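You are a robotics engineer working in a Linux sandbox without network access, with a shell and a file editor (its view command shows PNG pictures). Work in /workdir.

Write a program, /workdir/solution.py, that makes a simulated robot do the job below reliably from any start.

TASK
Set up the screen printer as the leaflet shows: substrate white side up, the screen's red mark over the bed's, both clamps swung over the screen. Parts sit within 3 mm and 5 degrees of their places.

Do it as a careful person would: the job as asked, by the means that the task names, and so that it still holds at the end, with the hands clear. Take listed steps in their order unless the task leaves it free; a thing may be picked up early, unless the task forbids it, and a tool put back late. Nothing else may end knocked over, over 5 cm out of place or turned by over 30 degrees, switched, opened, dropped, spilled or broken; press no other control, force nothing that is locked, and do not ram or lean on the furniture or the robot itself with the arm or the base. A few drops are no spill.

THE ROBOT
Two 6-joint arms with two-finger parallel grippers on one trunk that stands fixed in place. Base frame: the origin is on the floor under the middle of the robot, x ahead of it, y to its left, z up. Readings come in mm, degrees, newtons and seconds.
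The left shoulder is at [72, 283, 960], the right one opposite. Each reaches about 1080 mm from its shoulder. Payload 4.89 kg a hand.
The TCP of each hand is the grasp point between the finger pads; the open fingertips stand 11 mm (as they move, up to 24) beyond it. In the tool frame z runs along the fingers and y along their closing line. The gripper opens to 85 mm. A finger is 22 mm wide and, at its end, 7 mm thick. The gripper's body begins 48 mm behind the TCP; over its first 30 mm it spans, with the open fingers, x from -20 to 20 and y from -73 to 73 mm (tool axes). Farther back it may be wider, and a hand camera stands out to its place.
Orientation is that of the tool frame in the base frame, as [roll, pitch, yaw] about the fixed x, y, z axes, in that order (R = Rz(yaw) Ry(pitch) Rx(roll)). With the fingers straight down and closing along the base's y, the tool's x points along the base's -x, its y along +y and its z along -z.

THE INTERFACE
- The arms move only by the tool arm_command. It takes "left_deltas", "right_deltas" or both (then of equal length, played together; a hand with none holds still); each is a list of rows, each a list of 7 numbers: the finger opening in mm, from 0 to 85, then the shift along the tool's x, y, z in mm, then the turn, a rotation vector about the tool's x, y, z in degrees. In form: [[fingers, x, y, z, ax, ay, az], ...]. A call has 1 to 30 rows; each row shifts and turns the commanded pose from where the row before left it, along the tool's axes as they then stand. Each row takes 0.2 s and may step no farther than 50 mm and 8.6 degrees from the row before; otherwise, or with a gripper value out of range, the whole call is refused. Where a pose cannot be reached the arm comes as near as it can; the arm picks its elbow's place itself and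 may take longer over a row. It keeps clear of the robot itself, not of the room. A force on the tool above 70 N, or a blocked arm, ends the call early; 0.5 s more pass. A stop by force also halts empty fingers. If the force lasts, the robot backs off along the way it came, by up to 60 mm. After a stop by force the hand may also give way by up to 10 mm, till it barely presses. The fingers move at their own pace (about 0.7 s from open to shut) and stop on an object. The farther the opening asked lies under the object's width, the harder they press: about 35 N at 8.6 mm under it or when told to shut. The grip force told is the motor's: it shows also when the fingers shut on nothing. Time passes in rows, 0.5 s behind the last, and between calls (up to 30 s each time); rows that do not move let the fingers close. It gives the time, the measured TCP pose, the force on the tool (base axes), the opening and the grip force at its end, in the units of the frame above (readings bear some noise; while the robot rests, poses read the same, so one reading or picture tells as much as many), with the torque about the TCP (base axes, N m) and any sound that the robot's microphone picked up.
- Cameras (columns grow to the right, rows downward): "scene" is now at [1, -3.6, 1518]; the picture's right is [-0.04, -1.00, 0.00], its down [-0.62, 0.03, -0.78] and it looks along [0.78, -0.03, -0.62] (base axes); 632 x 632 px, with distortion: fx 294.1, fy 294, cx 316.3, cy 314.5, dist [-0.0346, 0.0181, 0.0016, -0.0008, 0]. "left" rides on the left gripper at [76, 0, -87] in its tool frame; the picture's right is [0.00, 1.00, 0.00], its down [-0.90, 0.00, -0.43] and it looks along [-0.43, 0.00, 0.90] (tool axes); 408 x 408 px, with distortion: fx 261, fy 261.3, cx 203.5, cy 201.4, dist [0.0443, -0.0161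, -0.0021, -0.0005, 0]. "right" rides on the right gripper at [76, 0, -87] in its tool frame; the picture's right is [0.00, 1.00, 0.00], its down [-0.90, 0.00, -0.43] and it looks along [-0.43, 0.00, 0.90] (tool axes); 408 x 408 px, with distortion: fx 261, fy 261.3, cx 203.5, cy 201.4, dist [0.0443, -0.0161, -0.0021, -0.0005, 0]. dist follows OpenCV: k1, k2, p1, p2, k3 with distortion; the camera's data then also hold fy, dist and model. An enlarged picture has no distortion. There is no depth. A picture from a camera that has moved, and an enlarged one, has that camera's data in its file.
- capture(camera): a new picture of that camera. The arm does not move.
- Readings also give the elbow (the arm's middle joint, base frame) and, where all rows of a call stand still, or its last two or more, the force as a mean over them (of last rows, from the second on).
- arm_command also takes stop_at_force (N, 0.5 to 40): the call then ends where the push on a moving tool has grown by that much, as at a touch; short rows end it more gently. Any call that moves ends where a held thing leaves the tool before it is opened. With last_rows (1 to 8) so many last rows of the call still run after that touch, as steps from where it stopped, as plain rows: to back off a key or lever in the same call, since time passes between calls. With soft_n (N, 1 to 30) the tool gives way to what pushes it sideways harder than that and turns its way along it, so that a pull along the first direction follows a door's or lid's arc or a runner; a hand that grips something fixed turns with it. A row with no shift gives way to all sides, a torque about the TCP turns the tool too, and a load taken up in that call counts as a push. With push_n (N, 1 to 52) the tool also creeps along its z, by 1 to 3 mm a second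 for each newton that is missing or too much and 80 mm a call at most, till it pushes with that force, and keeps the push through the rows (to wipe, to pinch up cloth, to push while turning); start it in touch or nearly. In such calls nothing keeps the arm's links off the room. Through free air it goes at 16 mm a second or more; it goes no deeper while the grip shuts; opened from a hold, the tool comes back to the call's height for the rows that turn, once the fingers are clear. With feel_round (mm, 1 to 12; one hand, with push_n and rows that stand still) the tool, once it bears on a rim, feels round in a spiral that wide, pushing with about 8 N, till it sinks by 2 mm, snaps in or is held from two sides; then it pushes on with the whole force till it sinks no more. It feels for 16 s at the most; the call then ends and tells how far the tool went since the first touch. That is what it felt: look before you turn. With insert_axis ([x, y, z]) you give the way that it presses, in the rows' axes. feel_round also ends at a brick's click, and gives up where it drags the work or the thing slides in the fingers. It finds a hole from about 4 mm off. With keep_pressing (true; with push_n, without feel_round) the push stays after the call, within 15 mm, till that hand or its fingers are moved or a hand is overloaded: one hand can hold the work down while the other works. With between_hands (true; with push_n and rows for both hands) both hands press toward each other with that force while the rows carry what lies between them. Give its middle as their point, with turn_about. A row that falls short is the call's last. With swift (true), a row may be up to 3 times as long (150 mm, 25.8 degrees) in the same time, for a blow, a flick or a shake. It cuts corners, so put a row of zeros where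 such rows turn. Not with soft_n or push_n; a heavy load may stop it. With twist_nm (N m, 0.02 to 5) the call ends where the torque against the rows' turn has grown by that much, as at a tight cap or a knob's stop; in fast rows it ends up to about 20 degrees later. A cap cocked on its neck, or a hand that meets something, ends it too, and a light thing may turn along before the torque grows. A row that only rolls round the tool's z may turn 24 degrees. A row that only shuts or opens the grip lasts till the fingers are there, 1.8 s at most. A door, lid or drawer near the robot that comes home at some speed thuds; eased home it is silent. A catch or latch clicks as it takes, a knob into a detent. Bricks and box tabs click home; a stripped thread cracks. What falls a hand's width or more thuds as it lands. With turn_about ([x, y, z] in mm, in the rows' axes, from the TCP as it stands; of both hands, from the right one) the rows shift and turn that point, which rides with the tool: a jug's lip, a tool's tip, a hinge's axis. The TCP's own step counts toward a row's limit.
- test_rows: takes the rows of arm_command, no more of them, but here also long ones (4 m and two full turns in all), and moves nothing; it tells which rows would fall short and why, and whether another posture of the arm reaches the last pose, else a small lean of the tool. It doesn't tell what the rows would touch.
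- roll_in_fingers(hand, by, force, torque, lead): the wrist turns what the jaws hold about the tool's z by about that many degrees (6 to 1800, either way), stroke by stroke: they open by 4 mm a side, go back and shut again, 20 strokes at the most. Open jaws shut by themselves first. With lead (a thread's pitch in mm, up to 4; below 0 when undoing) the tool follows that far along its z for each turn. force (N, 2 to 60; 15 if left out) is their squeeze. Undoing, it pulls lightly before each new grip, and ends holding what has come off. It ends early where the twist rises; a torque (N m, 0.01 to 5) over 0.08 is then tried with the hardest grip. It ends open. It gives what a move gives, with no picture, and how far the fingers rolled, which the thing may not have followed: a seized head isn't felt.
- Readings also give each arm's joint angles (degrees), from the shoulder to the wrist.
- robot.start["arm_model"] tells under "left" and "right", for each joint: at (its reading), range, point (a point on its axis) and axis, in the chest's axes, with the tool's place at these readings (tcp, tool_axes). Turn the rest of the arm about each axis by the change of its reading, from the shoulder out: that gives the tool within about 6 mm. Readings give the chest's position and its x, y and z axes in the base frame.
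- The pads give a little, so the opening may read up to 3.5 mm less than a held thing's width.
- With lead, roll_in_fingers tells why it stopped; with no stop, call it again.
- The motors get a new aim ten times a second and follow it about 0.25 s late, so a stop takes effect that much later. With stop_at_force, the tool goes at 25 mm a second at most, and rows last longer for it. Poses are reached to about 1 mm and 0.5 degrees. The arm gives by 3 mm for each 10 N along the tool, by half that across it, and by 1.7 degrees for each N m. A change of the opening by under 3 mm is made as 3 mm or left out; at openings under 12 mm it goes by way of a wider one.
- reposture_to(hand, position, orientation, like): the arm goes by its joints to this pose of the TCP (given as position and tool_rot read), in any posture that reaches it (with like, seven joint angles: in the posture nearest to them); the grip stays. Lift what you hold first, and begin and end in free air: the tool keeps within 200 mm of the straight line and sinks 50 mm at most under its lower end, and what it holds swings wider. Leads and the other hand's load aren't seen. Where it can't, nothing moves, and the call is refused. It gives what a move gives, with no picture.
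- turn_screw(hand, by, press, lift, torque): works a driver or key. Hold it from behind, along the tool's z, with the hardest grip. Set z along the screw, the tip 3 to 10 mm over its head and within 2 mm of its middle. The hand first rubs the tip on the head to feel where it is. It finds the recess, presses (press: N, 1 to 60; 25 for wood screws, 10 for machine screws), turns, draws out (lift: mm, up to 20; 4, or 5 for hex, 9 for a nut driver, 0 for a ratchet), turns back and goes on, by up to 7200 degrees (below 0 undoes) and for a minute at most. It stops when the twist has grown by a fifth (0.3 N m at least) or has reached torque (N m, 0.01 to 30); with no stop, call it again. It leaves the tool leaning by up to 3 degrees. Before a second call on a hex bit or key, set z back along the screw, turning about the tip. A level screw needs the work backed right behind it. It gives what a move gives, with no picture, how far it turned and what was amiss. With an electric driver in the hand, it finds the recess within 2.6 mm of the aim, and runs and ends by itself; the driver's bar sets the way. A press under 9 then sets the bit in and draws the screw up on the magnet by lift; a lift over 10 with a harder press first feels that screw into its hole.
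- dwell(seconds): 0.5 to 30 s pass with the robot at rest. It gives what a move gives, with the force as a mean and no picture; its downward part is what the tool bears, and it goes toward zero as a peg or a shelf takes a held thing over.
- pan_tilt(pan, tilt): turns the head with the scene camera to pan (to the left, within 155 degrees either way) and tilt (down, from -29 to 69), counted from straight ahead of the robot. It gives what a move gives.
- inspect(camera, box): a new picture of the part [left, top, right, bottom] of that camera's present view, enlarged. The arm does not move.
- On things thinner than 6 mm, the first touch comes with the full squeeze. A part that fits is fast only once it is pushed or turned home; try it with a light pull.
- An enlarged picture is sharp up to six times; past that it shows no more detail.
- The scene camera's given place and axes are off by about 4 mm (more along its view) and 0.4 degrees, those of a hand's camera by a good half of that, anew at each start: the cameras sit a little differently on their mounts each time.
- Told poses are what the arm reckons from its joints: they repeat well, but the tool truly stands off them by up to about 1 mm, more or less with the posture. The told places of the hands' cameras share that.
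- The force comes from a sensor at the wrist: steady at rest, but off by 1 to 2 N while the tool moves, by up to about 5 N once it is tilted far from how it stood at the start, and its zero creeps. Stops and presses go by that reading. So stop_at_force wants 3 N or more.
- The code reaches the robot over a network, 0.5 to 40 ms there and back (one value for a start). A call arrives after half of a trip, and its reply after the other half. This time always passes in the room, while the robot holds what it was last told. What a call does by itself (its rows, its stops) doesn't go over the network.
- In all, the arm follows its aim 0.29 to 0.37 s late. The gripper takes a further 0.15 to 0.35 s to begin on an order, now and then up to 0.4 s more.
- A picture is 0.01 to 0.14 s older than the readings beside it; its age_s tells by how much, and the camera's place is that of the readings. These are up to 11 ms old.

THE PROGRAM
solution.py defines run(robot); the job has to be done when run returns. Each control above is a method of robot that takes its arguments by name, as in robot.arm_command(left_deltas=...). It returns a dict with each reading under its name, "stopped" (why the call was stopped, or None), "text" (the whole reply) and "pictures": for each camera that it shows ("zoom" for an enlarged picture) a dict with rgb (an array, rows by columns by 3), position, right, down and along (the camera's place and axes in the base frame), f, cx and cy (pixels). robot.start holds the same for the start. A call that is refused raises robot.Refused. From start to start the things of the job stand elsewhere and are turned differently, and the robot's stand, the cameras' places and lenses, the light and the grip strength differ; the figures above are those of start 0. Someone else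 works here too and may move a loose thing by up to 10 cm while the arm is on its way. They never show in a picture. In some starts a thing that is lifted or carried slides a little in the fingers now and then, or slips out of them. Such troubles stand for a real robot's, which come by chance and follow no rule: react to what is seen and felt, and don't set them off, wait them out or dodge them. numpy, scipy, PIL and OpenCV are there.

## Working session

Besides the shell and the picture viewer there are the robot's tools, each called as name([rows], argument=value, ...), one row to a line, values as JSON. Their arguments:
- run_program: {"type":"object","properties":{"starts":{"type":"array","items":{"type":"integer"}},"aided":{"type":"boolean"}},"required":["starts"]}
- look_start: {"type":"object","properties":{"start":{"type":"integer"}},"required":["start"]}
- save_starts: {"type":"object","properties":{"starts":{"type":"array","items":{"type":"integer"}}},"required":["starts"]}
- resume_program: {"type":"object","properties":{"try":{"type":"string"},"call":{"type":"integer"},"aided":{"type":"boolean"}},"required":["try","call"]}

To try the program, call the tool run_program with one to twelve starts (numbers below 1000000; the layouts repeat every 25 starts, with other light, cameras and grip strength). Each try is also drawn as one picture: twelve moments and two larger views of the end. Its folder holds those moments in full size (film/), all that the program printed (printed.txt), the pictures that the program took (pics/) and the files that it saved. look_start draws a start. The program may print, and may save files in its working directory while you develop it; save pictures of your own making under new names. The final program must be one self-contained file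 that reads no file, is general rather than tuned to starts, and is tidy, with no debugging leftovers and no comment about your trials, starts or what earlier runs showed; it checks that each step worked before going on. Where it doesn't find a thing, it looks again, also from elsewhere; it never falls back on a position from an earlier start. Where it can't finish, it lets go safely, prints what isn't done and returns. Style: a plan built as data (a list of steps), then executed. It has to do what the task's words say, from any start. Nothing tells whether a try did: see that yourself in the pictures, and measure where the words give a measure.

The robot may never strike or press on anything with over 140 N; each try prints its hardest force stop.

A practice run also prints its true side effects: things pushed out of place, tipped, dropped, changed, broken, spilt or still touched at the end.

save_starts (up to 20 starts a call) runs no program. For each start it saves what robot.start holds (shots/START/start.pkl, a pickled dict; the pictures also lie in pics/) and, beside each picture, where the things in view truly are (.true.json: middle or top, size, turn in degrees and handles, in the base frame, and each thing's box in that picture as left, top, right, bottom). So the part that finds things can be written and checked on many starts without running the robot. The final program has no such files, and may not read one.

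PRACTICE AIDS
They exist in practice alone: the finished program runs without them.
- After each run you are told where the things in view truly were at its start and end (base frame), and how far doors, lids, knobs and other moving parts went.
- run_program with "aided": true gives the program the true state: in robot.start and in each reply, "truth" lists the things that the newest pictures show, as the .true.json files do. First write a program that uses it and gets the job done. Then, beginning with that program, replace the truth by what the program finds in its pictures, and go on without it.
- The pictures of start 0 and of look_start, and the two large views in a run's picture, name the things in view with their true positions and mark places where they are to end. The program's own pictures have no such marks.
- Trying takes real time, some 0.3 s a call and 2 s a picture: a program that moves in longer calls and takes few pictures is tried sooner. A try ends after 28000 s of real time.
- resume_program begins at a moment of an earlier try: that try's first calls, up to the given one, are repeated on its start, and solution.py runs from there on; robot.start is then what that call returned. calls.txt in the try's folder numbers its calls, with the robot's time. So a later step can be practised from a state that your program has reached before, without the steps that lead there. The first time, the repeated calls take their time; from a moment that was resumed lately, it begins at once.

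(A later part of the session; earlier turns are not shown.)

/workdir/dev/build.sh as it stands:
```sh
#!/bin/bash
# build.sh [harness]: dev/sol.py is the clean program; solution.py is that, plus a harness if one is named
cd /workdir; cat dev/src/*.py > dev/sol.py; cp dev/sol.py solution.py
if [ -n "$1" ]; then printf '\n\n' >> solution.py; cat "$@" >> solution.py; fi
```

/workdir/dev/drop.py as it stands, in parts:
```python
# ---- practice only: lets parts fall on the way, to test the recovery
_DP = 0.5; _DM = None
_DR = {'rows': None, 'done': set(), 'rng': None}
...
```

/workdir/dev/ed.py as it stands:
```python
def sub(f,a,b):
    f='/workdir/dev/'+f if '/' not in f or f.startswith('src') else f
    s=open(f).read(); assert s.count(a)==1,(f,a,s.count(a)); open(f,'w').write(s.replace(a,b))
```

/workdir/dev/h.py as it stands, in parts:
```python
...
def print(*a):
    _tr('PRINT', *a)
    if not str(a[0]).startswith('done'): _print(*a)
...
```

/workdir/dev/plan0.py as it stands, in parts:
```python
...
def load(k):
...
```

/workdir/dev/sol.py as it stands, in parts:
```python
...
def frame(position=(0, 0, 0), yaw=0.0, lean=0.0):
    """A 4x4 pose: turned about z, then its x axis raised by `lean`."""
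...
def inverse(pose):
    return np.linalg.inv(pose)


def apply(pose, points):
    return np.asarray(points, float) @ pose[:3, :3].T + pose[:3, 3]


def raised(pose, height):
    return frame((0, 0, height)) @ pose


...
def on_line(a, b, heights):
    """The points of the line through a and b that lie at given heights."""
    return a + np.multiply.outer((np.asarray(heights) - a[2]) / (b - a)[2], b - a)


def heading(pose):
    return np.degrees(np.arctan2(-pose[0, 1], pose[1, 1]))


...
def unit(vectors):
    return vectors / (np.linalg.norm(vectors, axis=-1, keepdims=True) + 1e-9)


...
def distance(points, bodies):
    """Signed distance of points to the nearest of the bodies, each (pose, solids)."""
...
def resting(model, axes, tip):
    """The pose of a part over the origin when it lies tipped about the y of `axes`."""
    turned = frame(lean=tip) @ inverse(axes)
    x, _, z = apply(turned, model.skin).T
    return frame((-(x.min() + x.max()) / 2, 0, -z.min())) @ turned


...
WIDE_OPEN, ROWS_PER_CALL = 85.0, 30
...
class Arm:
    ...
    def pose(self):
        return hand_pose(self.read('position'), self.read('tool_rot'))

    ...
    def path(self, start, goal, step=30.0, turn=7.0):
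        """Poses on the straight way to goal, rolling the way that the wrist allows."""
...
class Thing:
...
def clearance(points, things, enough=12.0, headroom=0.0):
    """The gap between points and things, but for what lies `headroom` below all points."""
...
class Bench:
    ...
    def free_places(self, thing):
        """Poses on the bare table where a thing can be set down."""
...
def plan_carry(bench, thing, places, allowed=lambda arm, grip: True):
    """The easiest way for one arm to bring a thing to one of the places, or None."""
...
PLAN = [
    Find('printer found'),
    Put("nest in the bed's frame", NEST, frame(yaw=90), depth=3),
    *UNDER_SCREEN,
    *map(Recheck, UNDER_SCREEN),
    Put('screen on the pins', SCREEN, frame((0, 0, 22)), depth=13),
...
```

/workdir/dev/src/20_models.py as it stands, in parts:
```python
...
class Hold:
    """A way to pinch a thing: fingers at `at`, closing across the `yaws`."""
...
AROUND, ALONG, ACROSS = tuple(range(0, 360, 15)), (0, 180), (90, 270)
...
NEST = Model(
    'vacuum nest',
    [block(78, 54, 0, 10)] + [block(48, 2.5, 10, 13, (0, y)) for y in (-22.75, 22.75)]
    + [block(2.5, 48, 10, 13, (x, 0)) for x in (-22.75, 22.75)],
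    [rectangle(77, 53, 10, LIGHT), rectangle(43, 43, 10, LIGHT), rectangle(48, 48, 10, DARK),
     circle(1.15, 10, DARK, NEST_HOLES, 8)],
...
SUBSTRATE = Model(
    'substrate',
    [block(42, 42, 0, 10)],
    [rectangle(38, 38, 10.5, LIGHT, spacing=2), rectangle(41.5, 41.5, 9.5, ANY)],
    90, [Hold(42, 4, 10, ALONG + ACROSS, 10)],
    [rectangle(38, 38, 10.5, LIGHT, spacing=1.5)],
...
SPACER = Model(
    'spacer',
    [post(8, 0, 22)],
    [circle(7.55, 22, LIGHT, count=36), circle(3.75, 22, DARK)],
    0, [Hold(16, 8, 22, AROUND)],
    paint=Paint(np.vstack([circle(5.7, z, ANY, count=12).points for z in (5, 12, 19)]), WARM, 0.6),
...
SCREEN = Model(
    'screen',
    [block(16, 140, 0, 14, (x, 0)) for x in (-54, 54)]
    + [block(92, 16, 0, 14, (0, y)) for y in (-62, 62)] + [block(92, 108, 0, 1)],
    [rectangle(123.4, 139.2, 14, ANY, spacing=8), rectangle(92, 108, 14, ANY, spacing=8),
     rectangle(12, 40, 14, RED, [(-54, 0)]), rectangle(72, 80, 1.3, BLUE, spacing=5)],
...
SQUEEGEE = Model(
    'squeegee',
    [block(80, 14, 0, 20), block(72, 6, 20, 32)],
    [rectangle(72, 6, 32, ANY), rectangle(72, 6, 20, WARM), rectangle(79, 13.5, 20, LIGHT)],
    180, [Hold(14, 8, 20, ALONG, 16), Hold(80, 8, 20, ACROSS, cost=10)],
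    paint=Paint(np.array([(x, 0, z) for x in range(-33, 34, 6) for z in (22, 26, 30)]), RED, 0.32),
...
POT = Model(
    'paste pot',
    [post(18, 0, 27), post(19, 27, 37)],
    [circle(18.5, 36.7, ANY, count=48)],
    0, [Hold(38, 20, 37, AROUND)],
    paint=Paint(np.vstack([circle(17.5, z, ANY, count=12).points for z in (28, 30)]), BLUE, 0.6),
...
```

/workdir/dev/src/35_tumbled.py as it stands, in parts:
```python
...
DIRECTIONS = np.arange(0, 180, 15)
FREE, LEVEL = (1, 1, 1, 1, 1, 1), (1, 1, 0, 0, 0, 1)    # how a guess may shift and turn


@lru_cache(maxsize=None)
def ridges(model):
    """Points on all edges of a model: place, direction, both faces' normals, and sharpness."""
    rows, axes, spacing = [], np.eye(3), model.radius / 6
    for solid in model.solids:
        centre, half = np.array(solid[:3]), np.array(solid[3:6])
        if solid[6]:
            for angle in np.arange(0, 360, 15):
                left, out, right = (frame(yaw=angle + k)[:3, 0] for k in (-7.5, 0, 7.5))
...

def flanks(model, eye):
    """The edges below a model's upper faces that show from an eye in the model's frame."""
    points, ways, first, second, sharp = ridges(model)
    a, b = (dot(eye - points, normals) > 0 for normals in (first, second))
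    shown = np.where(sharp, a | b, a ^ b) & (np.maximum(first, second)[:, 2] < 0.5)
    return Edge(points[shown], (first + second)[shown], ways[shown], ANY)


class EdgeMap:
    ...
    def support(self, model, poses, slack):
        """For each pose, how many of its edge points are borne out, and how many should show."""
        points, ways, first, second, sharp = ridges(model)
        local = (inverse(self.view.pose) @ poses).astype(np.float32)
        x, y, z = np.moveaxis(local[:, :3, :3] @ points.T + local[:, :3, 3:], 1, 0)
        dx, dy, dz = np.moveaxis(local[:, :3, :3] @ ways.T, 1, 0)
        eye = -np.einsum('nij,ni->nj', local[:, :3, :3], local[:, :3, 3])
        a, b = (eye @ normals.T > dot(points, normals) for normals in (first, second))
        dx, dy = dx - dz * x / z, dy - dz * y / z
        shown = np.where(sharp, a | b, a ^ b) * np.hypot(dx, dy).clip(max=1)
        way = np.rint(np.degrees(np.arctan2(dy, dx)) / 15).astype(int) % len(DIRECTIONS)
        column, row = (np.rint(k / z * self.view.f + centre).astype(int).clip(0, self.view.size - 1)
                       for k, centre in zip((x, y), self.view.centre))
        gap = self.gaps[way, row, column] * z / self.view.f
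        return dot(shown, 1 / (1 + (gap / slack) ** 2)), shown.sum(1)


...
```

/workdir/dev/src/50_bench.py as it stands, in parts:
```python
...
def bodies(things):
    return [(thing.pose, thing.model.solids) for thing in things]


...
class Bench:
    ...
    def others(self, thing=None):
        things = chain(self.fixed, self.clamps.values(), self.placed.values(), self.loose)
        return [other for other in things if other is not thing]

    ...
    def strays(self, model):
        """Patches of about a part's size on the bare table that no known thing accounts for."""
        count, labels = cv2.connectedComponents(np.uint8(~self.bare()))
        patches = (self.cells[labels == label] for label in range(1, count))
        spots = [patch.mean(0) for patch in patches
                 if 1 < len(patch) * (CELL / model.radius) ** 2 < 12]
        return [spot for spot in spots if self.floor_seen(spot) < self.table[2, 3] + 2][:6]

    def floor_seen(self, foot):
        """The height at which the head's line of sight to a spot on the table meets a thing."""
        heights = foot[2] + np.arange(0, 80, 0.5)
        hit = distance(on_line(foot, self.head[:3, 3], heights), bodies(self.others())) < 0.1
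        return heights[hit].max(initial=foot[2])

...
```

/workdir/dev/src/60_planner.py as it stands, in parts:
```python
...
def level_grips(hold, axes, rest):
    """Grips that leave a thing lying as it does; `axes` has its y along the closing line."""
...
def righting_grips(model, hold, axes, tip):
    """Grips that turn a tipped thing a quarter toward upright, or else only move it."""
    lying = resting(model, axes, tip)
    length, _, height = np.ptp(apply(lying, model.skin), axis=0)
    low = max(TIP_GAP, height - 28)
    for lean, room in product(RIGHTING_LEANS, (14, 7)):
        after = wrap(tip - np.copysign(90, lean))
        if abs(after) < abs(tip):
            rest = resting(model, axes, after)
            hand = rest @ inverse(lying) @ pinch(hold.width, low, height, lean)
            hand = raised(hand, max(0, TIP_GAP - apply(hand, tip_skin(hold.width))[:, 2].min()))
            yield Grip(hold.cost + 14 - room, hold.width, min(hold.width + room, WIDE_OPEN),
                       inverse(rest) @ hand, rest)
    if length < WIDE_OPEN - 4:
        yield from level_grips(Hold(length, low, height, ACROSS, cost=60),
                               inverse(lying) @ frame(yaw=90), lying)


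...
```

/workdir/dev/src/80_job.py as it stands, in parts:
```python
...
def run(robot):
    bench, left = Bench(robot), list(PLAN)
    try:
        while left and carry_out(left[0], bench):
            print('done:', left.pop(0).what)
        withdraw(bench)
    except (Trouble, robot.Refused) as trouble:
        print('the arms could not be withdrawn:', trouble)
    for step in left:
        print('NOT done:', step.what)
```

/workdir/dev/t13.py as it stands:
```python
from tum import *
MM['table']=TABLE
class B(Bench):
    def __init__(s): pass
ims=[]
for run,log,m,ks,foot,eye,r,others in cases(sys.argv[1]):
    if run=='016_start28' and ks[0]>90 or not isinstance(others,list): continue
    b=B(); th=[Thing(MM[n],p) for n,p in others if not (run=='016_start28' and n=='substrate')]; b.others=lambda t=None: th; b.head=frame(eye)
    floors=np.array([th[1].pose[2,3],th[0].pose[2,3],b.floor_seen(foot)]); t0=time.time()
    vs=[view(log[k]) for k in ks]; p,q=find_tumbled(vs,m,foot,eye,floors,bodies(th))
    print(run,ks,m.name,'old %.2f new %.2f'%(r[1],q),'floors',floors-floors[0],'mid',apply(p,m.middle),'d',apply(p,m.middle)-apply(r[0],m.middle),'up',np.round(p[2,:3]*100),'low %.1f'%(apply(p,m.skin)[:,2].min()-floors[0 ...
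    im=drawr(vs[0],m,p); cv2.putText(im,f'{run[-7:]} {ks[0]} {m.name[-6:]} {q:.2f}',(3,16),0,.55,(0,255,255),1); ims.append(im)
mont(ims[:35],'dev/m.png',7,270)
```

View /workdir/dev/m.png

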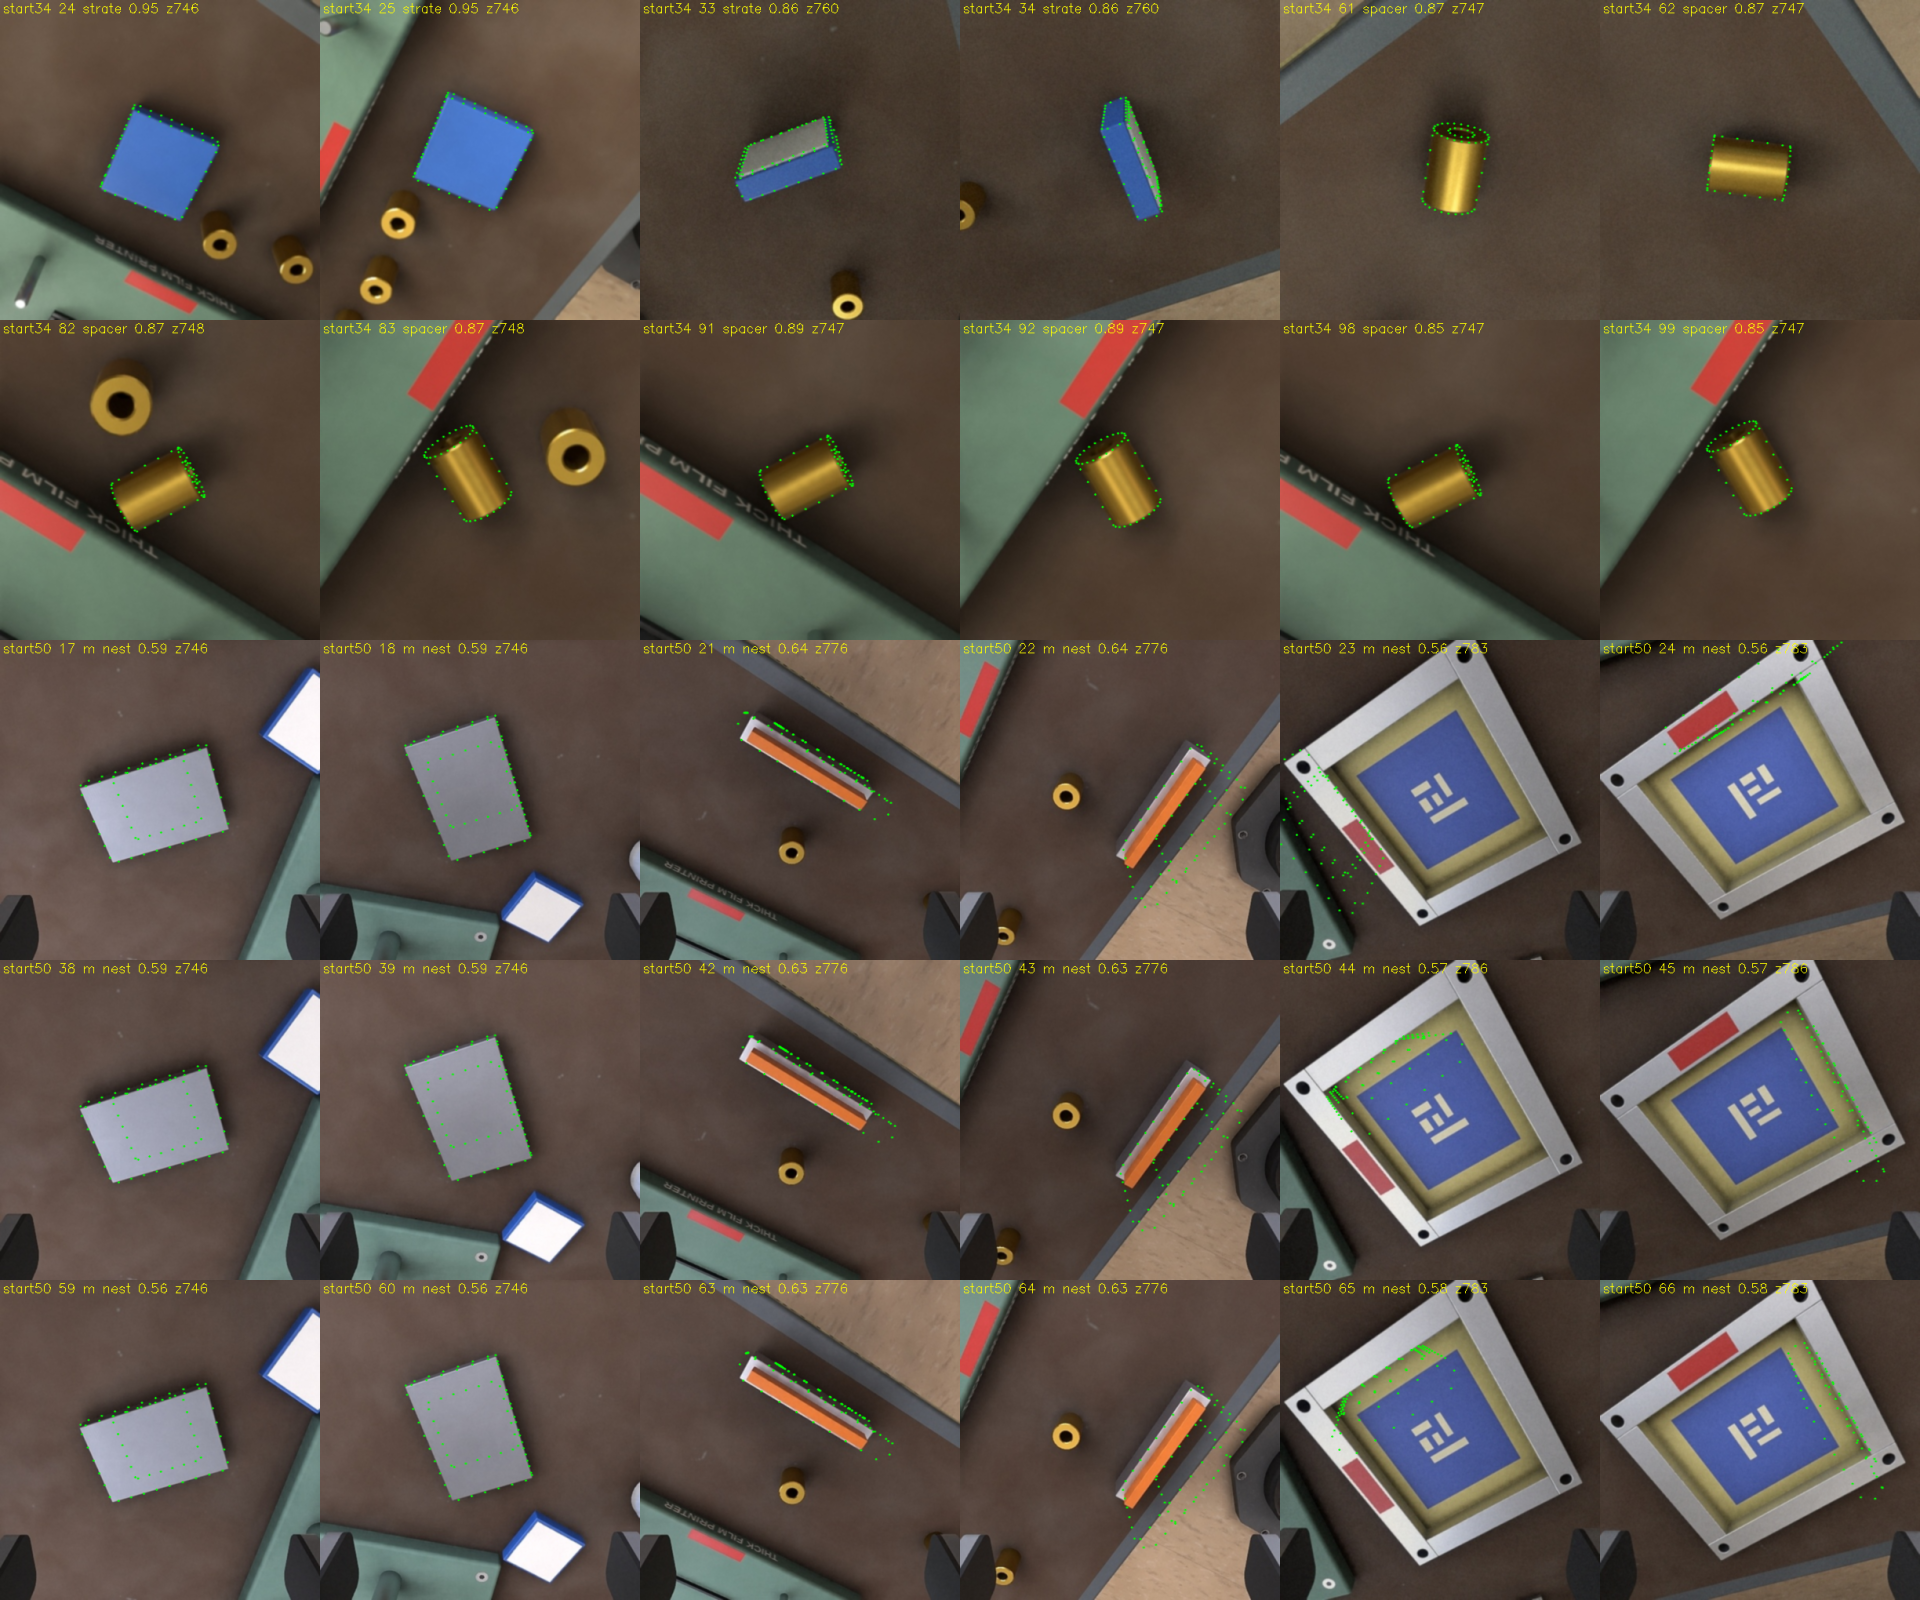

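```bash
cd /workdir/dev && cat > e5.py <<'E'
from ed import sub
sub('src/35_tumbled.py','''FREE, LEVEL =''','''OUTLOOKS = unit(np.random.default_rng(0).normal(size=(500, 3))).astype(np.float32)
FREE, LEVEL =''')
sub('src/35_tumbled.py','''def flanks(model, eye):''','''@lru_cache(maxsize=None)
def exposed(model):
    """For each of the OUTLOOKS, which points of `ridges` are not hidden by the model itself."""
    rays = ridges(model)[0][:, None] + OUTLOOKS[:, None, None] * np.geomspace(3, 40, 12)[:, None]
    return (distance(rays, [(frame(), model.solids)]) > -1.5).all(2)


def flanks(model, eye):''')
sub('src/35_tumbled.py','''        shown = np.where(sharp, a | b, a ^ b) * np.hypot(dx, dy).clip(max=1)
''','''        shown = np.where(sharp, a | b, a ^ b) & exposed(model)[(eye @ OUTLOOKS.T).argmax(1)]
        shown = shown * np.hypot(dx, dy).clip(max=1)
''')
sub('src/60_planner.py','''    if length < WIDE_OPEN - 4:
        yield from level_grips(Hold(length, low, height, ACROSS, cost=60),
                               inverse(lying) @ frame(yaw=90), lying)
''','''    for yaw, width, side in ((0, hold.width, length), (90, length, hold.width)):
        if width < WIDE_OPEN - 4:
            yield from level_grips(Hold(width, low, height, (), min(0.6 * side, 18), cost=60),
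                                   inverse(lying) @ frame(yaw=yaw), lying)
''')
sub('src/50_bench.py','''        return [spot for spot in spots if self.floor_seen(spot) < self.table[2, 3] + 2][:6]

    def floor_seen(self, foot):
        """The height at which the head's line of sight to a spot on the table meets a thing."""
        heights = foot[2] + np.arange(0, 80, 0.5)
        hit = distance(on_line(foot, self.head[:3, 3], heights), bodies(self.others())) < 0.1
''','''        return [spot for spot in spots if self.floor_seen(spot, 8) < spot[2] + 9][:6]

    def floor_seen(self, foot, margin=0.1):
        """The height at which the head's line of sight to a spot on the table meets a thing."""
        heights = foot[2] + np.arange(0, 80, 0.5)
        hit = distance(on_line(foot, self.head[:3, 3], heights), bodies(self.others())) < margin
''')
sub('src/80_job.py','''    for step in left:
        print('NOT done:', step.what)''','''    for step in left:
        if step is left[0] or not isinstance(step, Recheck):
            print('NOT done:', step.what)''')
sub('t13.py',"    b=B();","    if run=='018_start50' and ks[0]>30: continue\n    b=B();")
E
python3 e5.py && rm e5.py && ./build.sh dev/h.py dev/drop.py && cd .. && python3 dev/t13.py '018*' | cut -c1-150
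```

```text
018_start26 [41, 42] spacer old 0.86 new 0.86 floors [ 0. 16.  0.] mid [683.6 -74.  747.4] d [0.  0.1 0. ] up [100.   0.   0.] low 0.0 t8
018_start26 [62, 63] spacer old 0.89 new 0.89 floors [ 0. 16. 16.] mid [789.5  -1.5 766.8] d [-0.  0.  0.] up [  0.   0. 100.] low 16.0 t7
018_start26 [95, 96] spacer old 0.88 new 0.87 floors [ 0. 16.  0.] mid [741.7 -27.7 747.4] d [0.1 0.1 0. ] up [100.   0.  -0.] low 0.0 t8
018_start28 [33, 34] substrate old 0.89 new 0.89 floors [ 0. 16.  0.] mid [792.6 -30.5 754. ] d [0.1 0.  0.2] up [-1. 44. 90.] low 0.9 t7
018_start34 [24, 25] substrate old 0.95 new 0.95 floors [ 0. 16.  0.] mid [609.9 -85.4 745.9] d [ 0.1 -0.  -0. ] up [  -1.    0. -100.] low 1.2 t7
018_start34 [33, 34] substrate old 0.86 new 0.87 floors [ 0. 16.  0.] mid [616.5 190.2 760.4] d [-0.  -0.1 -0. ] up [100.   0.   0.] low 0.0 t7
018_start34 [61, 62] spacer old 0.87 new 0.87 floors [ 0. 16.  0.] mid [565.6  56.1 747. ] d [-0.1  0.1 -0. ] up [100.  -0.   0.] low 0.0 t8
018_start34 [82, 83] spacer old 0.87 new 0.84 floors [ 0. 16.  0.] mid [642.8 -18.1 747. ] d [ 0.1  0.3 -1.4] up [100.   0.  -0.] low 0.0 t7
018_start34 [91, 92] spacer old 0.89 new 0.89 floors [ 0. 16.  0.] mid [642.9 -18.  747. ] d [0.1 0.1 0. ] up [100.  -0.   0.] low 0.0 t7
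018_start34 [98, 99] spacer old 0.85 new 0.86 floors [ 0. 16.  0.] mid [642.8 -17.8 747. ] d [-0.2 -0.1 -0. ] up [100.   0.  -0.] low 0.0 t8
018_start35 [57, 58] spacer old 0.85 new 0.86 floors [ 0. 16.  0.] mid [ 748.5 -138.7  747.2] d [-0.1  0.1  0. ] up [100.  -0.  -0.] low 0.0 t8
018_start35 [66, 67] spacer old 0.87 new 0.89 floors [ 0. 16.  0.] mid [715.7 110.6 747.2] d [-0.  -0.1  0. ] up [100.  -0.   0.] low 0.0 t6
018_start36 [46, 47] spacer old 0.86 new 0.87 floors [ 0. 16.  0.] mid [708.   88.9 748.1] d [ 0.3  0.1 -0. ] up [100.  -0.   0.] low 0.0 t7
018_start50 [17, 18] vacuum nest old 0.59 new 0.83 floors [ 0. 16.  0.] mid [ 799.8 -260.1  745.9] d [ 0. -0.  0.] up [   0.    0. -100.] low 0.0 t9
018_start50 [21, 22] vacuum nest old 0.64 new 0.66 floors [ 0. 16. -0.] mid [643.2 -51.6 776.2] d [-0.1  1.3  0.1] up [  1.  98. -17.] low 9.4 t9
018_start50 [23, 24] vacuum nest old 0.56 new 0.57 floors [ 0. 16.  1.] mid [838.  107.  782.3] d [-1.8 -0.6 -0.9] up [-11.  99.  10.] low 11.3 t8
```

```bash
cd /workdir && cat dev/plan1.py; sed -n 1,30p dev/plan0.py
```

```text
import sys; sys.path.insert(0,'dev')
from plan0 import *
rng=np.random.default_rng(int(sys.argv[1]))
for m,yaw,tip in ((SPACER,0,90),(POT,0,90),(POT,0,180),(SQUEEGEE,90,90),(SUBSTRATE,0,180),(SUBSTRATE,0,90),(NEST,0,180),(NEST,0,90),(NEST,90,90),(SCREEN,0,180)):
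    s=f'{m.name} {tip}: '; t0=time.time()
    for i in range(8):
        b=load(rng.integers(12)); b.loose=[t for t in b.loose if t.model not in (NEST,SUBSTRATE,SPACER,m)]
        while True:
            xy=rng.uniform((-190,-280),(150,280)); onbed=-75<xy[0]<113 and abs(xy[1])<118
            P=b.table@frame((*xy,16*onbed),rng.uniform(0,360))@resting(m,frame(yaw=yaw),tip)
            if clearance(apply(raised(P,.5),m.skin),b.others())>1: break
        t=Thing(m,P,True); b.loose.append(t); c=plan_carry(b,t,b.free_places(t)); s+=' | '+'B'*int(onbed)+d(c)+('' if c else str(P[:2,3]))
    print(s,round(time.time()-t0))
import sys, glob, json, pickle, time; sys.path.insert(0,'dev')
from tv import *
def load(k):
    class R: start=pickle.load(open(f'shots/{k}/start.pkl','rb'))
    seen={}
    for f in glob.glob(f'shots/{k}/pics/*.true.json'):
        for t in json.load(open(f))['things']: seen[(t['name'],tuple(t['centre']))]=t
    seen=list(seen.values()); b=Bench(R)
    piv=[t for t in seen if 'clamp' in t['name']][0]; B=np.array(piv['pivot'],float); B[1]+=-92 if 'left' in piv['name'] else 92; B[2]=756
    b.bed=frame(B); b.table=raised(b.bed,-16); b.clamps={s:Thing(CLAMP,b.bed@frame((*p,0))) for s,p in PIVOTS.items()}; b.fixed=[Thing(BED,b.bed),Thing(TABLE,b.table)]
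    lf=[t for t in seen if 'printer leaflet' in t['name']]
    b.fixed.append(Thing(LEAFLET,frame((*lf[0]['centre'][:2],740),lf[0]['yaw']+90)@frame((-88,0,0)) if lf else frame(B+(200,0,-16))))
    b.loose=[Thing(M[t['name']],tp(t)) for t in seen if t['name'] in M]
    b.cells=apply(b.table,np.mgrid[-330:330:CELL,-420:420:CELL,:1].T[0]); L=b.cells-B
    b.bare=lambda:(L[...,0]>-205)&(L[...,0]<190)&(abs(L[...,1])<335)&(distance(b.cells+UP,bodies(b.others()))>0.9)
    return b
def d(c):
    if c is None: return 'NONE'
    H=c.goal@c.grip.grasp; S=c.thing.pose@c.grip.grasp; l=lambda H:np.degrees(np.arcsin(H[2,0]))
    return f"{c.arm.side[0]}{c.grip.width:.0f} l{l(S):.0f}"+(f">{l(H):.0f}" if abs(l(H)-l(S))>2 else '')+f" c{c.cost:.0f}"
if __name__=='__main__':
  for k in eval(sys.argv[1]):
    b=load(k); s=f'{k} {b.bed[:2,3]} '; t0=time.time()
    for st in PLAN[1:]:
        if isinstance(st,Swing):
            c=b.clamps[st.side]; cs=plan_carry(b,c,[c.pose@frame(yaw=st.angle)]); c.pose=c.pose@frame(yaw=st.angle); s+=' | C '+d(cs); continue
        m=st.model; T=[t for t in b.loose if t.model is m]; places=[b.bed@st.place@frame(yaw=y) for y in np.arange(0,360,m.symmetry or 15)]
        if not T: s+=' | -'; b.fixed.append(Thing(m,b.bed@st.place)); continue
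        c=cheapest(plan_carry(b,t,places) for t in T); s+=f' | {m.name.split()[-1][:3]} '
        if c is None:
```

```bash
cd /workdir && cat > dev/plan2.py <<'E'
# tumbled parts right against the bed or on it: can they be taken?
import sys; sys.path.insert(0,'dev')
from plan0 import *
rng=np.random.default_rng(int(sys.argv[1])); N=int(sys.argv[2])
cases=((SPACER,0,90),(SPACER,0,0),(POT,0,90),(POT,0,180),(SQUEEGEE,90,90),(SUBSTRATE,0,180),(SUBSTRATE,0,0),(SUBSTRATE,0,90),(NEST,0,180),(NEST,0,0),(NEST,0,90))
for m,yaw,tip in cases[int(sys.argv[3])::2]:
  for onbed in (0,1):
    s=f'{m.name} {tip} {"on" if onbed else "by"}: '; t0=time.time(); bad=0
    for i in range(N):
        b=load(rng.integers(12)); b.loose=[]
        order=[NEST,SUBSTRATE,SPACER,SCREEN,SQUEEGEE,POT]
        for st in PLAN:
            if isinstance(st,Put) and (order.index(st.model)<order.index(m) or st.model is m is SPACER and rng.random()<.4): b.fixed.append(Thing(st.model,b.bed@st.place))
        if order.index(m)>3:
            for sd,c in b.clamps.items(): c.pose=c.pose@frame(yaw=90 if sd=='left' else -90)
        for k in range(20000):
            xy=rng.uniform((-130,-170),(150,170)); on=-72<xy[0]<110 and abs(xy[1])<115
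            if on!=onbed: continue
            z=16*on
            if on and order.index(m)>3 and abs(xy[0])<60 and abs(xy[1])<68: z=16+36
            P=b.table@frame((*xy,z),rng.uniform(0,360))@resting(m,frame(yaw=yaw),tip)
            pts=apply(raised(P,.6),m.skin); gap=clearance(pts,b.others(),12,-1)
            if clearance(pts,b.others())>.3 and (on or gap<2.5): break
        else: continue
        t=Thing(m,P,True); b.loose.append(t); c=plan_carry(b,t,b.free_places(t)); s+=' | '+(f'{c.cost:.0f}' if c else 'NONE'+str(np.r_[xy,heading(P)].round().astype(int)))
    print(s,'t',round(time.time()-t0),flush=True)
E
(timeout 560 python3 dev/plan2.py 0 12 0 > /tmp/a.txt & timeout 560 python3 dev/plan2.py 1 12 1 > /tmp/b.txt; wait); cat /tmp/a.txt /tmp/b.txt
```

```text
spacer 90 by:  | 69 | 87 | 92 | 8 | 132 | 124 | 104 | 133 | 86 | 81 | 76 | 71 t 40
spacer 90 on:  | 101 | 81 | 69 | 76 | 77 | 62 | 89 | 71 | 75 | 74 | 76 | 79 t 26
paste pot 90 by:  | 83 | 70 | 64 | 78 | 64 | 64 | 71 | 70 | 16 | 60 | 3 | 66 t 16
paste pot 90 on:  | 0 | 1 | 0 | 0 | 65 | 2 | 0 | 12 | 67 | 60 | 62 | 60 t 11
squeegee 90 by:  | 60 | 61 | 61 | 60 | 63 | 70 | 60 | 61 | 69 | 10 | 22 | 63 t 12
squeegee 90 on:  | 10 | 16 | 11 | 66 | 17 | 68 | 10 | 113 | 68 | 62 | 10 | 80 t 16
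substrate 0 by:  | 1 | 28 | 13 | 6 | 5 | 15 | 4 | 0 | 6 | 12 | 93 | 13 t 15
substrate 0 on:  | 1 | 8 | 24 | 20 | 3 | 10 | 12 | 8 | 1 | NONE[ 58 -25  83] | 17 | 26 t 22
vacuum nest 180 by:  | 9 | 7 | 1 | 66 | 4 | 6 | 65 | 7 | 0 | 6 | 7 | 7 t 10
vacuum nest 180 on:  | 65 | 6 | 4 | 13 | 2 | 7 | 9 | 8 | 1 | 75 | 1 | 62 t 10
vacuum nest 90 by:  | 5 | 61 | 61 | 60 | 1 | 1 | 71 | 5 | 60 | 61 | 60 | 3 t 9
vacuum nest 90 on:  | 1 | 60 | 66 | 1 | 1 | 1 | 1 | 1 | 60 | 63 | 0 | 64 t 8
spacer 0 by:  | 21 | 21 | 25 | 16 | 22 | 24 | 20 | 35 | 13 | 18 | 16 | 25 t 148
spacer 0 on:  | 18 | 0 | 12 | 5 | 7 | 13 | 11 | 8 | 7 | 1 | 1 | 1 t 38
paste pot 180 by:  | 2 | 1 | 2 | 1 | 6 | 21 | 2 | 5 | 0 | 13 | 4 | 2 t 19
paste pot 180 on:  | 0 | 75 | 0 | 0 | 0 | 0 | 0 | 0 | 0 | 0 | 0 | 0 t 23
substrate 180 by:  | 1 | 9 | 4 | 12 | 10 | 2 | 6 | 4 | 11 | 74 | 60 | 7 t 10
substrate 180 on:  | 0 | 1 | 86 | 5 | 13 | 2 | 38 | 13 | 72 | 14 | 1 | 1 t 12
substrate 90 by:  | 9 | 80 | 77 | 69 | 71 | 1 | 77 | 70 | 64 | 78 | 62 | 6 t 12
substrate 90 on:  | 67 | 3 | 63 | 60 | 1 | 67 | 11 | 66 | 68 | 1 | 65 | 62 t 7
vacuum nest 0 by:  | 6 | 0 | 10 | 9 | 8 | 0 | 0 | 4 | 8 | 41 | 6 | 6 t 10
vacuum nest 0 on:  | 1 | 8 | 8 | 1 | 12 | 9 | 3 | 1 | 2 | 7 | 0 | 0 t 9
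```

```bash
cd /workdir && sed -i 's/^_DP = 0.5; _DM = None/_DP = 0.75; _DM = None/' dev/drop.py && dev/build.sh dev/h.py dev/drop.py
```

```text
(no output)
```

run_program(starts=[50,52,55,56,57,59])

```text
start 50: the program ran to its end; ended at 1191 s after 541 calls; force stops 0; side effects: none; picture: runs/019_start50/film.png
truly, at the start (base frame, mm): vacuum nest middle [725.0, -325.0, 746.0], turned -125.0 degrees; blank substrate middle [733.0, -184.0, 745.0], turned -20.0 degrees; spacer middle [1022.0, 264.0, 751.0], turned -161.0 degrees; spacer middle [701.0, -29.0, 751.0], turned -52.0 degrees; spacer middle [691.0, 84.0, 751.0], turned 61.0 degrees; spacer middle [645.0, 147.0, 751.0], turned -52.0 degrees; printing screen middle [857.0, 166.0, 747.0], turned 15.0 degrees; squeegee middle [650.0, -50.0, 756.0], turned -90.0 degrees; paste pot middle [667.0, -240.0, 758.0], turned -86.0 degrees; right swing clamp middle [826.0, -142.0, 803.0], turned to 0.0 degrees (shut 0.0, open 90.0); red probe middle [699.0, -434.0, 749.0], turned 0.0 degrees; red probe middle [699.0, -476.0, 749.0], turned 0.0 degrees; left swing clamp middle [826.0, 42.0, 803.0], turned to 0.0 degrees (shut 0.0, open 90.0)
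truly, at the end (base frame, mm): spacer middle [781.0, -113.0, 767.0], turned 17.0 degrees; spacer middle [781.0, 12.0, 767.0], turned -54.0 degrees; spacer middle [889.0, -113.0, 767.0], turned -26.0 degrees; spacer middle [889.0, 11.0, 767.0], turned -66.0 degrees; printing screen middle [835.0, -51.0, 785.0], turned -90.0 degrees; squeegee middle [929.0, -30.0, 772.0], turned -90.0 degrees; paste pot middle [924.0, -142.0, 774.0], turned -84.0 degrees
truly, parts that move: right swing clamp turns from 0 (shut) to 90 (open) degrees: 0 at the start, 0 to 89.7 on the way, 89.7 at the end; left swing clamp turns from 0 (shut) to 90 (open) degrees: 0 at the start, 0 to 89.9 on the way, 89.9 at the end
nest in the bed's frame: (test drop)
spacer on pin 2: (test drop)
spacer on pin 4: (test drop)
spacer on pin 4: the spacer is not where it was
squeegee in its slot: (test drop)
sim 1191s cpu 211s pics 170

start 52: the program ran to its end; ended at 1288 s after 574 calls; force stops 0; side effects: none; picture: runs/019_start52/film.png
truly, at the start (base frame, mm): vacuum nest middle [871.0, -241.0, 746.0], turned -87.0 degrees; blank substrate middle [632.0, -59.0, 745.0], turned -57.0 degrees; spacer middle [712.0, 236.0, 751.0], turned -30.0 degrees; spacer middle [777.0, 232.0, 751.0], turned 38.0 degrees; spacer middle [655.0, 138.0, 751.0], turned 0.0 degrees; spacer middle [943.0, 0.0, 751.0], turned 42.0 degrees; printing screen middle [963.0, 235.0, 747.0], turned -86.0 degrees; squeegee middle [651.0, 32.0, 756.0], turned -157.0 degrees; paste pot middle [647.0, -208.0, 758.0], turned 166.0 degrees; red probe middle [649.0, -384.0, 749.0], turned 0.0 degrees; red probe middle [649.0, -426.0, 749.0], turned 0.0 degrees; red probe middle [649.0,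 -468.0, 749.0], turned 0.0 degrees; left swing clamp middle [776.0, 92.0, 803.0], turned to 0.0 degrees (shut 0.0, open 90.0); right swing clamp middle [776.0, -92.0, 803.0], turned to 0.0 degrees (shut 0.0, open 90.0); red probe middle [649.0, -510.0, 749.0], turned 0.0 degrees; probe board middle [830.0, -431.0, 751.0], turned 0.0 degrees
truly, at the end (base frame, mm): spacer middle [839.0, -62.0, 767.0], turned 54.0 degrees; spacer middle [731.0, 62.0, 767.0], turned 90.0 degrees; spacer middle [839.0, 62.0, 767.0], turned 0.0 degrees; spacer middle [731.0, -62.0, 767.0], turned 19.0 degrees; printing screen middle [785.0, -1.0, 785.0], turned -90.0 degrees; squeegee middle [879.0, 20.0, 772.0], turned 90.0 degrees; paste pot middle [873.0, -91.0, 774.0], turned 159.0 degrees; red probe middle [649.0, -510.0, 749.0], turned 0.0 degrees; red probe middle [649.0, -468.0, 749.0], turned 0.0 degrees; thumb nut middle [660.0, -572.0, 747.0], turned -90.0 degrees; red probe middle [649.0, -426.0, 749.0], turned 0.0 degrees; red probe middle [649.0, -384.0, 749.0], turned 0.0 degrees; needle guard middle [660.0, -660.0, 753.0], turned -90.0 degrees
truly, parts that move: left swing clamp turns from 0 (shut) to 90 (open) degrees: 0 at the start, 0 to 89.9 on the way, 89.9 at the end; right swing clamp turns from 0 (shut) to 90 (open) degrees: 0 at the start, 0 to 89.6 on the way, 89.6 at the end
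nest in the bed's frame: (test drop)
substrate in the nest: (test drop)
spacer on pin 2: (test drop)
spacer on pin 3: (test drop)
screen on the pins: (test drop)
paste pot in its ring: (test drop)
sim 1288s cpu 284s pics 197

start 55: the program ran to its end; ended at 1185 s after 566 calls; force stops 0; side effects: none; picture: runs/019_start55/film.png
truly, at the start (base frame, mm): vacuum nest middle [970.0, -267.0, 746.0], turned -135.0 degrees; blank substrate middle [648.0, -123.0, 745.0], turned -143.0 degrees; spacer middle [674.0, -49.0, 751.0], turned -17.0 degrees; spacer middle [765.0, 170.0, 751.0], turned 24.0 degrees; spacer middle [716.0, 176.0, 751.0], turned 119.0 degrees; spacer middle [612.0, 146.0, 751.0], turned 18.0 degrees; printing screen middle [877.0, 223.0, 747.0], turned -72.0 degrees; squeegee middle [616.0, -239.0, 756.0], turned 121.0 degrees; paste pot middle [814.0, -162.0, 758.0], turned 13.0 degrees; red probe middle [649.0, -384.0, 749.0], turned 0.0 degrees; right swing clamp middle [776.0, -92.0, 803.0], turned to 0.0 degrees (shut 0.0, open 90.0); left swing clamp middle [776.0, 92.0, 803.0], turned to 0.0 degrees (shut 0.0, open 90.0); red probe middle [649.0, -426.0, 749.0], turned 0.0 degrees; red probe middle [649.0, -468.0, 749.0], turned 0.0 degrees; red probe middle [649.0, -510.0, 749.0], turned 0.0 degrees; probe board middle [830.0, -431.0, 751.0], turned 0.0 degrees
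truly, at the end (base frame, mm): blank substrate middle [784.0, 0.0, 771.0], turned -180.0 degrees; spacer middle [839.0, -62.0, 767.0], turned 27.0 degrees; spacer middle [731.0, 61.0, 767.0], turned 69.0 degrees; spacer middle [730.0, -62.0, 767.0], turned -13.0 degrees; spacer middle [839.0, 61.0, 767.0], turned -141.0 degrees; printing screen middle [784.0, 0.0, 785.0], turned -90.0 degrees; squeegee middle [879.0, 19.0, 772.0], turned 90.0 degrees; paste pot middle [872.0, -92.0, 774.0], turned -61.0 degrees; red probe middle [649.0, -510.0, 749.0], turned 0.0 degrees; red probe middle [649.0, -468.0, 749.0], turned 0.0 degrees; thumb nut middle [660.0, -572.0, 747.0], turned -90.0 degrees; red probe middle [649.0, -426.0, 749.0], turned 0.0 degrees; red probe middle [649.0, -384.0, 749.0], turned 0.0 degrees; needle guard middle [660.0, -660.0, 753.0], turned -90.0 degrees
truly, parts that move: right swing clamp turns from 0 (shut) to 90 (open) degrees: 0 at the start, 0 to 89.4 on the way, 89.4 at the end; left swing clamp turns from 0 (shut) to 90 (open) degrees: 0 at the start, 0 to 89.6 on the way, 89.6 at the end
substrate in the nest: (test drop)
spacer on pin 1: (test drop)
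spacer on pin 2: (test drop)
spacer on pin 3: (test drop)
spacer on pin 4: (test drop)
screen on the pins: (test drop)
squeegee in its slot: (test drop)
paste pot in its ring: (test drop)
paste pot in its ring: the paste pot is not where it was
sim 1185s cpu 195s pics 178

start 56: the program ran to its end; ended at 1304 s after 621 calls; force stops 0; side effects: none; picture: runs/019_start56/film.png
truly, at the start (base frame, mm): vacuum nest middle [812.0, -99.0, 746.0], turned 167.0 degrees; blank substrate middle [597.0, 37.0, 745.0], turned -177.0 degrees; spacer middle [612.0, 279.0, 751.0], turned -20.0 degrees; spacer middle [633.0, 112.0, 751.0], turned -53.0 degrees; spacer middle [618.0, -37.0, 751.0], turned 131.0 degrees; spacer middle [573.0, -86.0, 751.0], turned 69.0 degrees; printing screen middle [783.0, 355.0, 747.0], turned -80.0 degrees; squeegee middle [706.0, -191.0, 756.0], turned 85.0 degrees; paste pot middle [606.0, -182.0, 758.0], turned 90.0 degrees; left swing clamp middle [726.0, 192.0, 803.0], turned to 0.0 degrees (shut 0.0, open 90.0); red probe middle [599.0, -284.0, 749.0], turned 0.0 degrees; right swing clamp middle [726.0, 8.0, 803.0], turned to 0.0 degrees (shut 0.0, open 90.0); red probe middle [599.0, -326.0, 749.0], turned 0.0 degrees; red probe middle [599.0, -368.0, 749.0], turned 0.0 degrees; red probe middle [599.0, -410.0, 749.0], turned 0.0 degrees; probe board middle [780.0, -331.0, 751.0], turned 0.0 degrees
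truly, at the end (base frame, mm): blank substrate middle [735.0, 100.0, 771.0], turned 0.0 degrees; spacer middle [789.0, 162.0, 767.0], turned -104.0 degrees; spacer middle [681.0, 38.0, 767.0], turned -86.0 degrees; printing screen middle [735.0, 100.0, 785.0], turned -90.0 degrees; squeegee middle [829.0, 120.0, 772.0], turned 90.0 degrees; paste pot middle [823.0, 8.0, 774.0], turned -117.0 degrees; thumb nut middle [610.0, -472.0, 747.0], turned -90.0 degrees; needle guard middle [610.0, -560.0, 753.0], turned -90.0 degrees; red probe middle [599.0, -410.0, 749.0], turned 0.0 degrees; red probe middle [599.0, -368.0, 749.0], turned 0.0 degrees; white probe middle [598.0, -710.0, 749.0], turned 0.0 degrees; red probe middle [599.0, -326.0, 749.0], turned 0.0 degrees
truly, parts that move: left swing clamp turns from 0 (shut) to 90 (open) degrees: 0 at the start, 0 to 90 on the way, 90 at the end; right swing clamp turns from 0 (shut) to 90 (open) degrees: 0 at the start, 0 to 89.9 on the way, 89.9 at the end
substrate in the nest: (test drop)
spacer on pin 1: (test drop)
spacer on pin 2: (test drop)
spacer on pin 3: (test drop)
spacer on pin 4: (test drop)
spacer on pin 4: the fingers have no room at the spacer
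spacer on pin 4: stopped in row 5 (left hand): the held thing left the tool; the commanded pose is now the measured one
paste pot in its ring: (test drop)
sim 1304s cpu 199s pics 197

start 57: the program ran to its end; ended at 1173 s after 623 calls; force stops 0; side effects: none; picture: runs/019_start57/film.png
truly, at the start (base frame, mm): vacuum nest middle [732.0, -183.0, 746.0], turned 97.0 degrees; blank substrate middle [654.0, -92.0, 745.0], turned 159.0 degrees; spacer middle [587.0, 170.0, 751.0], turned 72.0 degrees; spacer middle [648.0, 309.0, 751.0], turned 140.0 degrees; spacer middle [864.0, 283.0, 751.0], turned -103.0 degrees; spacer middle [925.0, -23.0, 751.0], turned 16.0 degrees; printing screen middle [756.0, 232.0, 747.0], turned 96.0 degrees; squeegee middle [647.0, 67.0, 756.0], turned 33.0 degrees; paste pot middle [878.0, -214.0, 758.0], turned -5.0 degrees; red probe middle [649.0, -384.0, 749.0], turned 0.0 degrees; right swing clamp middle [776.0, -92.0, 803.0], turned to 0.0 degrees (shut 0.0, open 90.0); red probe middle [649.0, -426.0, 749.0], turned 0.0 degrees; red probe middle [649.0, -468.0, 749.0], turned 0.0 degrees; red probe middle [649.0, -510.0, 749.0], turned 0.0 degrees; left swing clamp middle [776.0, 92.0, 803.0], turned to 0.0 degrees (shut 0.0, open 90.0); probe board middle [830.0, -431.0, 751.0], turned 0.0 degrees
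truly, at the end (base frame, mm): vacuum nest middle [785.0, 0.0, 762.0], turned -90.0 degrees; blank substrate middle [785.0, -1.0, 771.0], turned -180.0 degrees; spacer middle [737.0, 33.0, 767.0], turned 79.0 degrees; spacer middle [839.0, 61.0, 767.0], turned 127.0 degrees; spacer middle [857.0, 206.0, 748.0], turned -135.0 degrees; printing screen middle [756.0, 232.0, 747.0], turned 96.0 degrees; squeegee middle [647.0, 67.0, 756.0], turned 33.0 degrees; paste pot middle [878.0, -214.0, 758.0], turned -5.0 degrees; red probe middle [649.0, -510.0, 749.0], turned 0.0 degrees; red probe middle [649.0, -468.0, 749.0], turned 0.0 degrees; thumb nut middle [660.0, -572.0, 747.0], turned -90.0 degrees; red probe middle [649.0, -426.0, 749.0], turned 0.0 degrees; red probe middle [649.0, -384.0, 749.0], turned 0.0 degrees; needle guard middle [660.0, -660.0, 753.0], turned -90.0 degrees
truly, parts that move: right swing clamp turns from 0 (shut) to 90 (open) degrees: 0 at the start, 0 to 0 on the way, 0 at the end; left swing clamp turns from 0 (shut) to 90 (open) degrees: 0 at the start, 0 to 0 on the way, 0 at the end
nest in the bed's frame: (test drop)
nest in the bed's frame: the vacuum nest is not where it was
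substrate in the nest: (test drop)
spacer on pin 1: (test drop)
spacer on pin 2: (test drop)
spacer on pin 3: no spacer is to be seen
spacer on pin 3: no spacer is to be seen
spacer on pin 3: no spacer is to be seen
spacer on pin 3: no spacer is to be seen
spacer on pin 3: no spacer is to be seen
spacer on pin 3: no spacer is to be seen
spacer on pin 3: no spacer is to be seen
spacer on pin 3: no spacer is to be seen
spacer on pin 3: no spacer is to be seen
spacer on pin 3: no spacer is to be seen
spacer on pin 3: no spacer is to be seen
spacer on pin 3: no spacer is to be seen
NOT done: spacer on pin 3
NOT done: spacer on pin 4
NOT done: screen on the pins
NOT done: left clamp over the screen
NOT done: right clamp over the screen
NOT done: squeegee in its slot
NOT done: paste pot in its ring
sim 1173s cpu 176s pics 262

start 59: the program ran to its end; ended at 953 s after 489 calls; force stops 0; side effects: none; picture: runs/019_start59/film.png
truly, at the start (base frame, mm): vacuum nest middle [745.0, -317.0, 746.0], turned -44.0 degrees; blank substrate middle [648.0, -228.0, 745.0], turned -110.0 degrees; spacer middle [617.0, 40.0, 751.0], turned 139.0 degrees; spacer middle [624.0, -42.0, 751.0], turned 4.0 degrees; spacer middle [616.0, -2.0, 751.0], turned 161.0 degrees; spacer middle [702.0, 187.0, 751.0], turned -12.0 degrees; printing screen middle [869.0, 189.0, 747.0], turned 85.0 degrees; squeegee middle [595.0, -298.0, 756.0], turned 23.0 degrees; paste pot middle [929.0, -280.0, 758.0], turned -39.0 degrees; left swing clamp middle [726.0, 42.0, 803.0], turned to 0.0 degrees (shut 0.0, open 90.0); red probe middle [599.0, -434.0, 749.0], turned 0.0 degrees; red probe middle [599.0, -476.0, 749.0], turned 0.0 degrees; right swing clamp middle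 [726.0, -142.0, 803.0], turned to 0.0 degrees (shut 0.0, open 90.0); red probe middle [599.0, -518.0, 749.0], turned 0.0 degrees; red probe middle [599.0, -560.0, 749.0], turned 0.0 degrees; probe board middle [780.0, -481.0, 751.0], turned 0.0 degrees
truly, at the end (base frame, mm): spacer middle [790.0, -112.0, 767.0], turned -28.0 degrees; spacer middle [681.0, -112.0, 767.0], turned -35.0 degrees; spacer middle [681.0, 12.0, 767.0], turned -126.0 degrees; spacer middle [789.0, 12.0, 767.0], turned -31.0 degrees; printing screen middle [735.0, -50.0, 785.0], turned -90.0 degrees; squeegee middle [829.0, -30.0, 772.0], turned 90.0 degrees; paste pot middle [824.0, -142.0, 774.0], turned -85.0 degrees; red probe middle [599.0, -518.0, 749.0], turned 0.0 degrees; red probe middle [599.0, -560.0, 749.0], turned 0.0 degrees; red probe middle [599.0, -476.0, 749.0], turned 0.0 degrees; red probe middle [599.0, -434.0, 749.0], turned 0.0 degrees; thumb nut middle [610.0, -622.0, 747.0], turned -90.0 degrees; needle guard middle [610.0, -710.0, 753.0], turned -90.0 degrees
truly, parts that move: left swing clamp turns from 0 (shut) to 90 (open) degrees: 0 at the start, 0 to 89.9 on the way, 89.9 at the end; right swing clamp turns from 0 (shut) to 90 (open) degrees: 0 at the start, 0 to 89.7 on the way, 89.7 at the end
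nest in the bed's frame: (test drop)
substrate in the nest: (test drop)
spacer on pin 1: (test drop)
spacer on pin 2: (test drop)
spacer on pin 3: (test drop)
spacer on pin 4: (test drop)
screen on the pins: (test drop)
squeegee in its slot: (test drop)
paste pot in its ring: (test drop)
sim 953s cpu 160s pics 150
```

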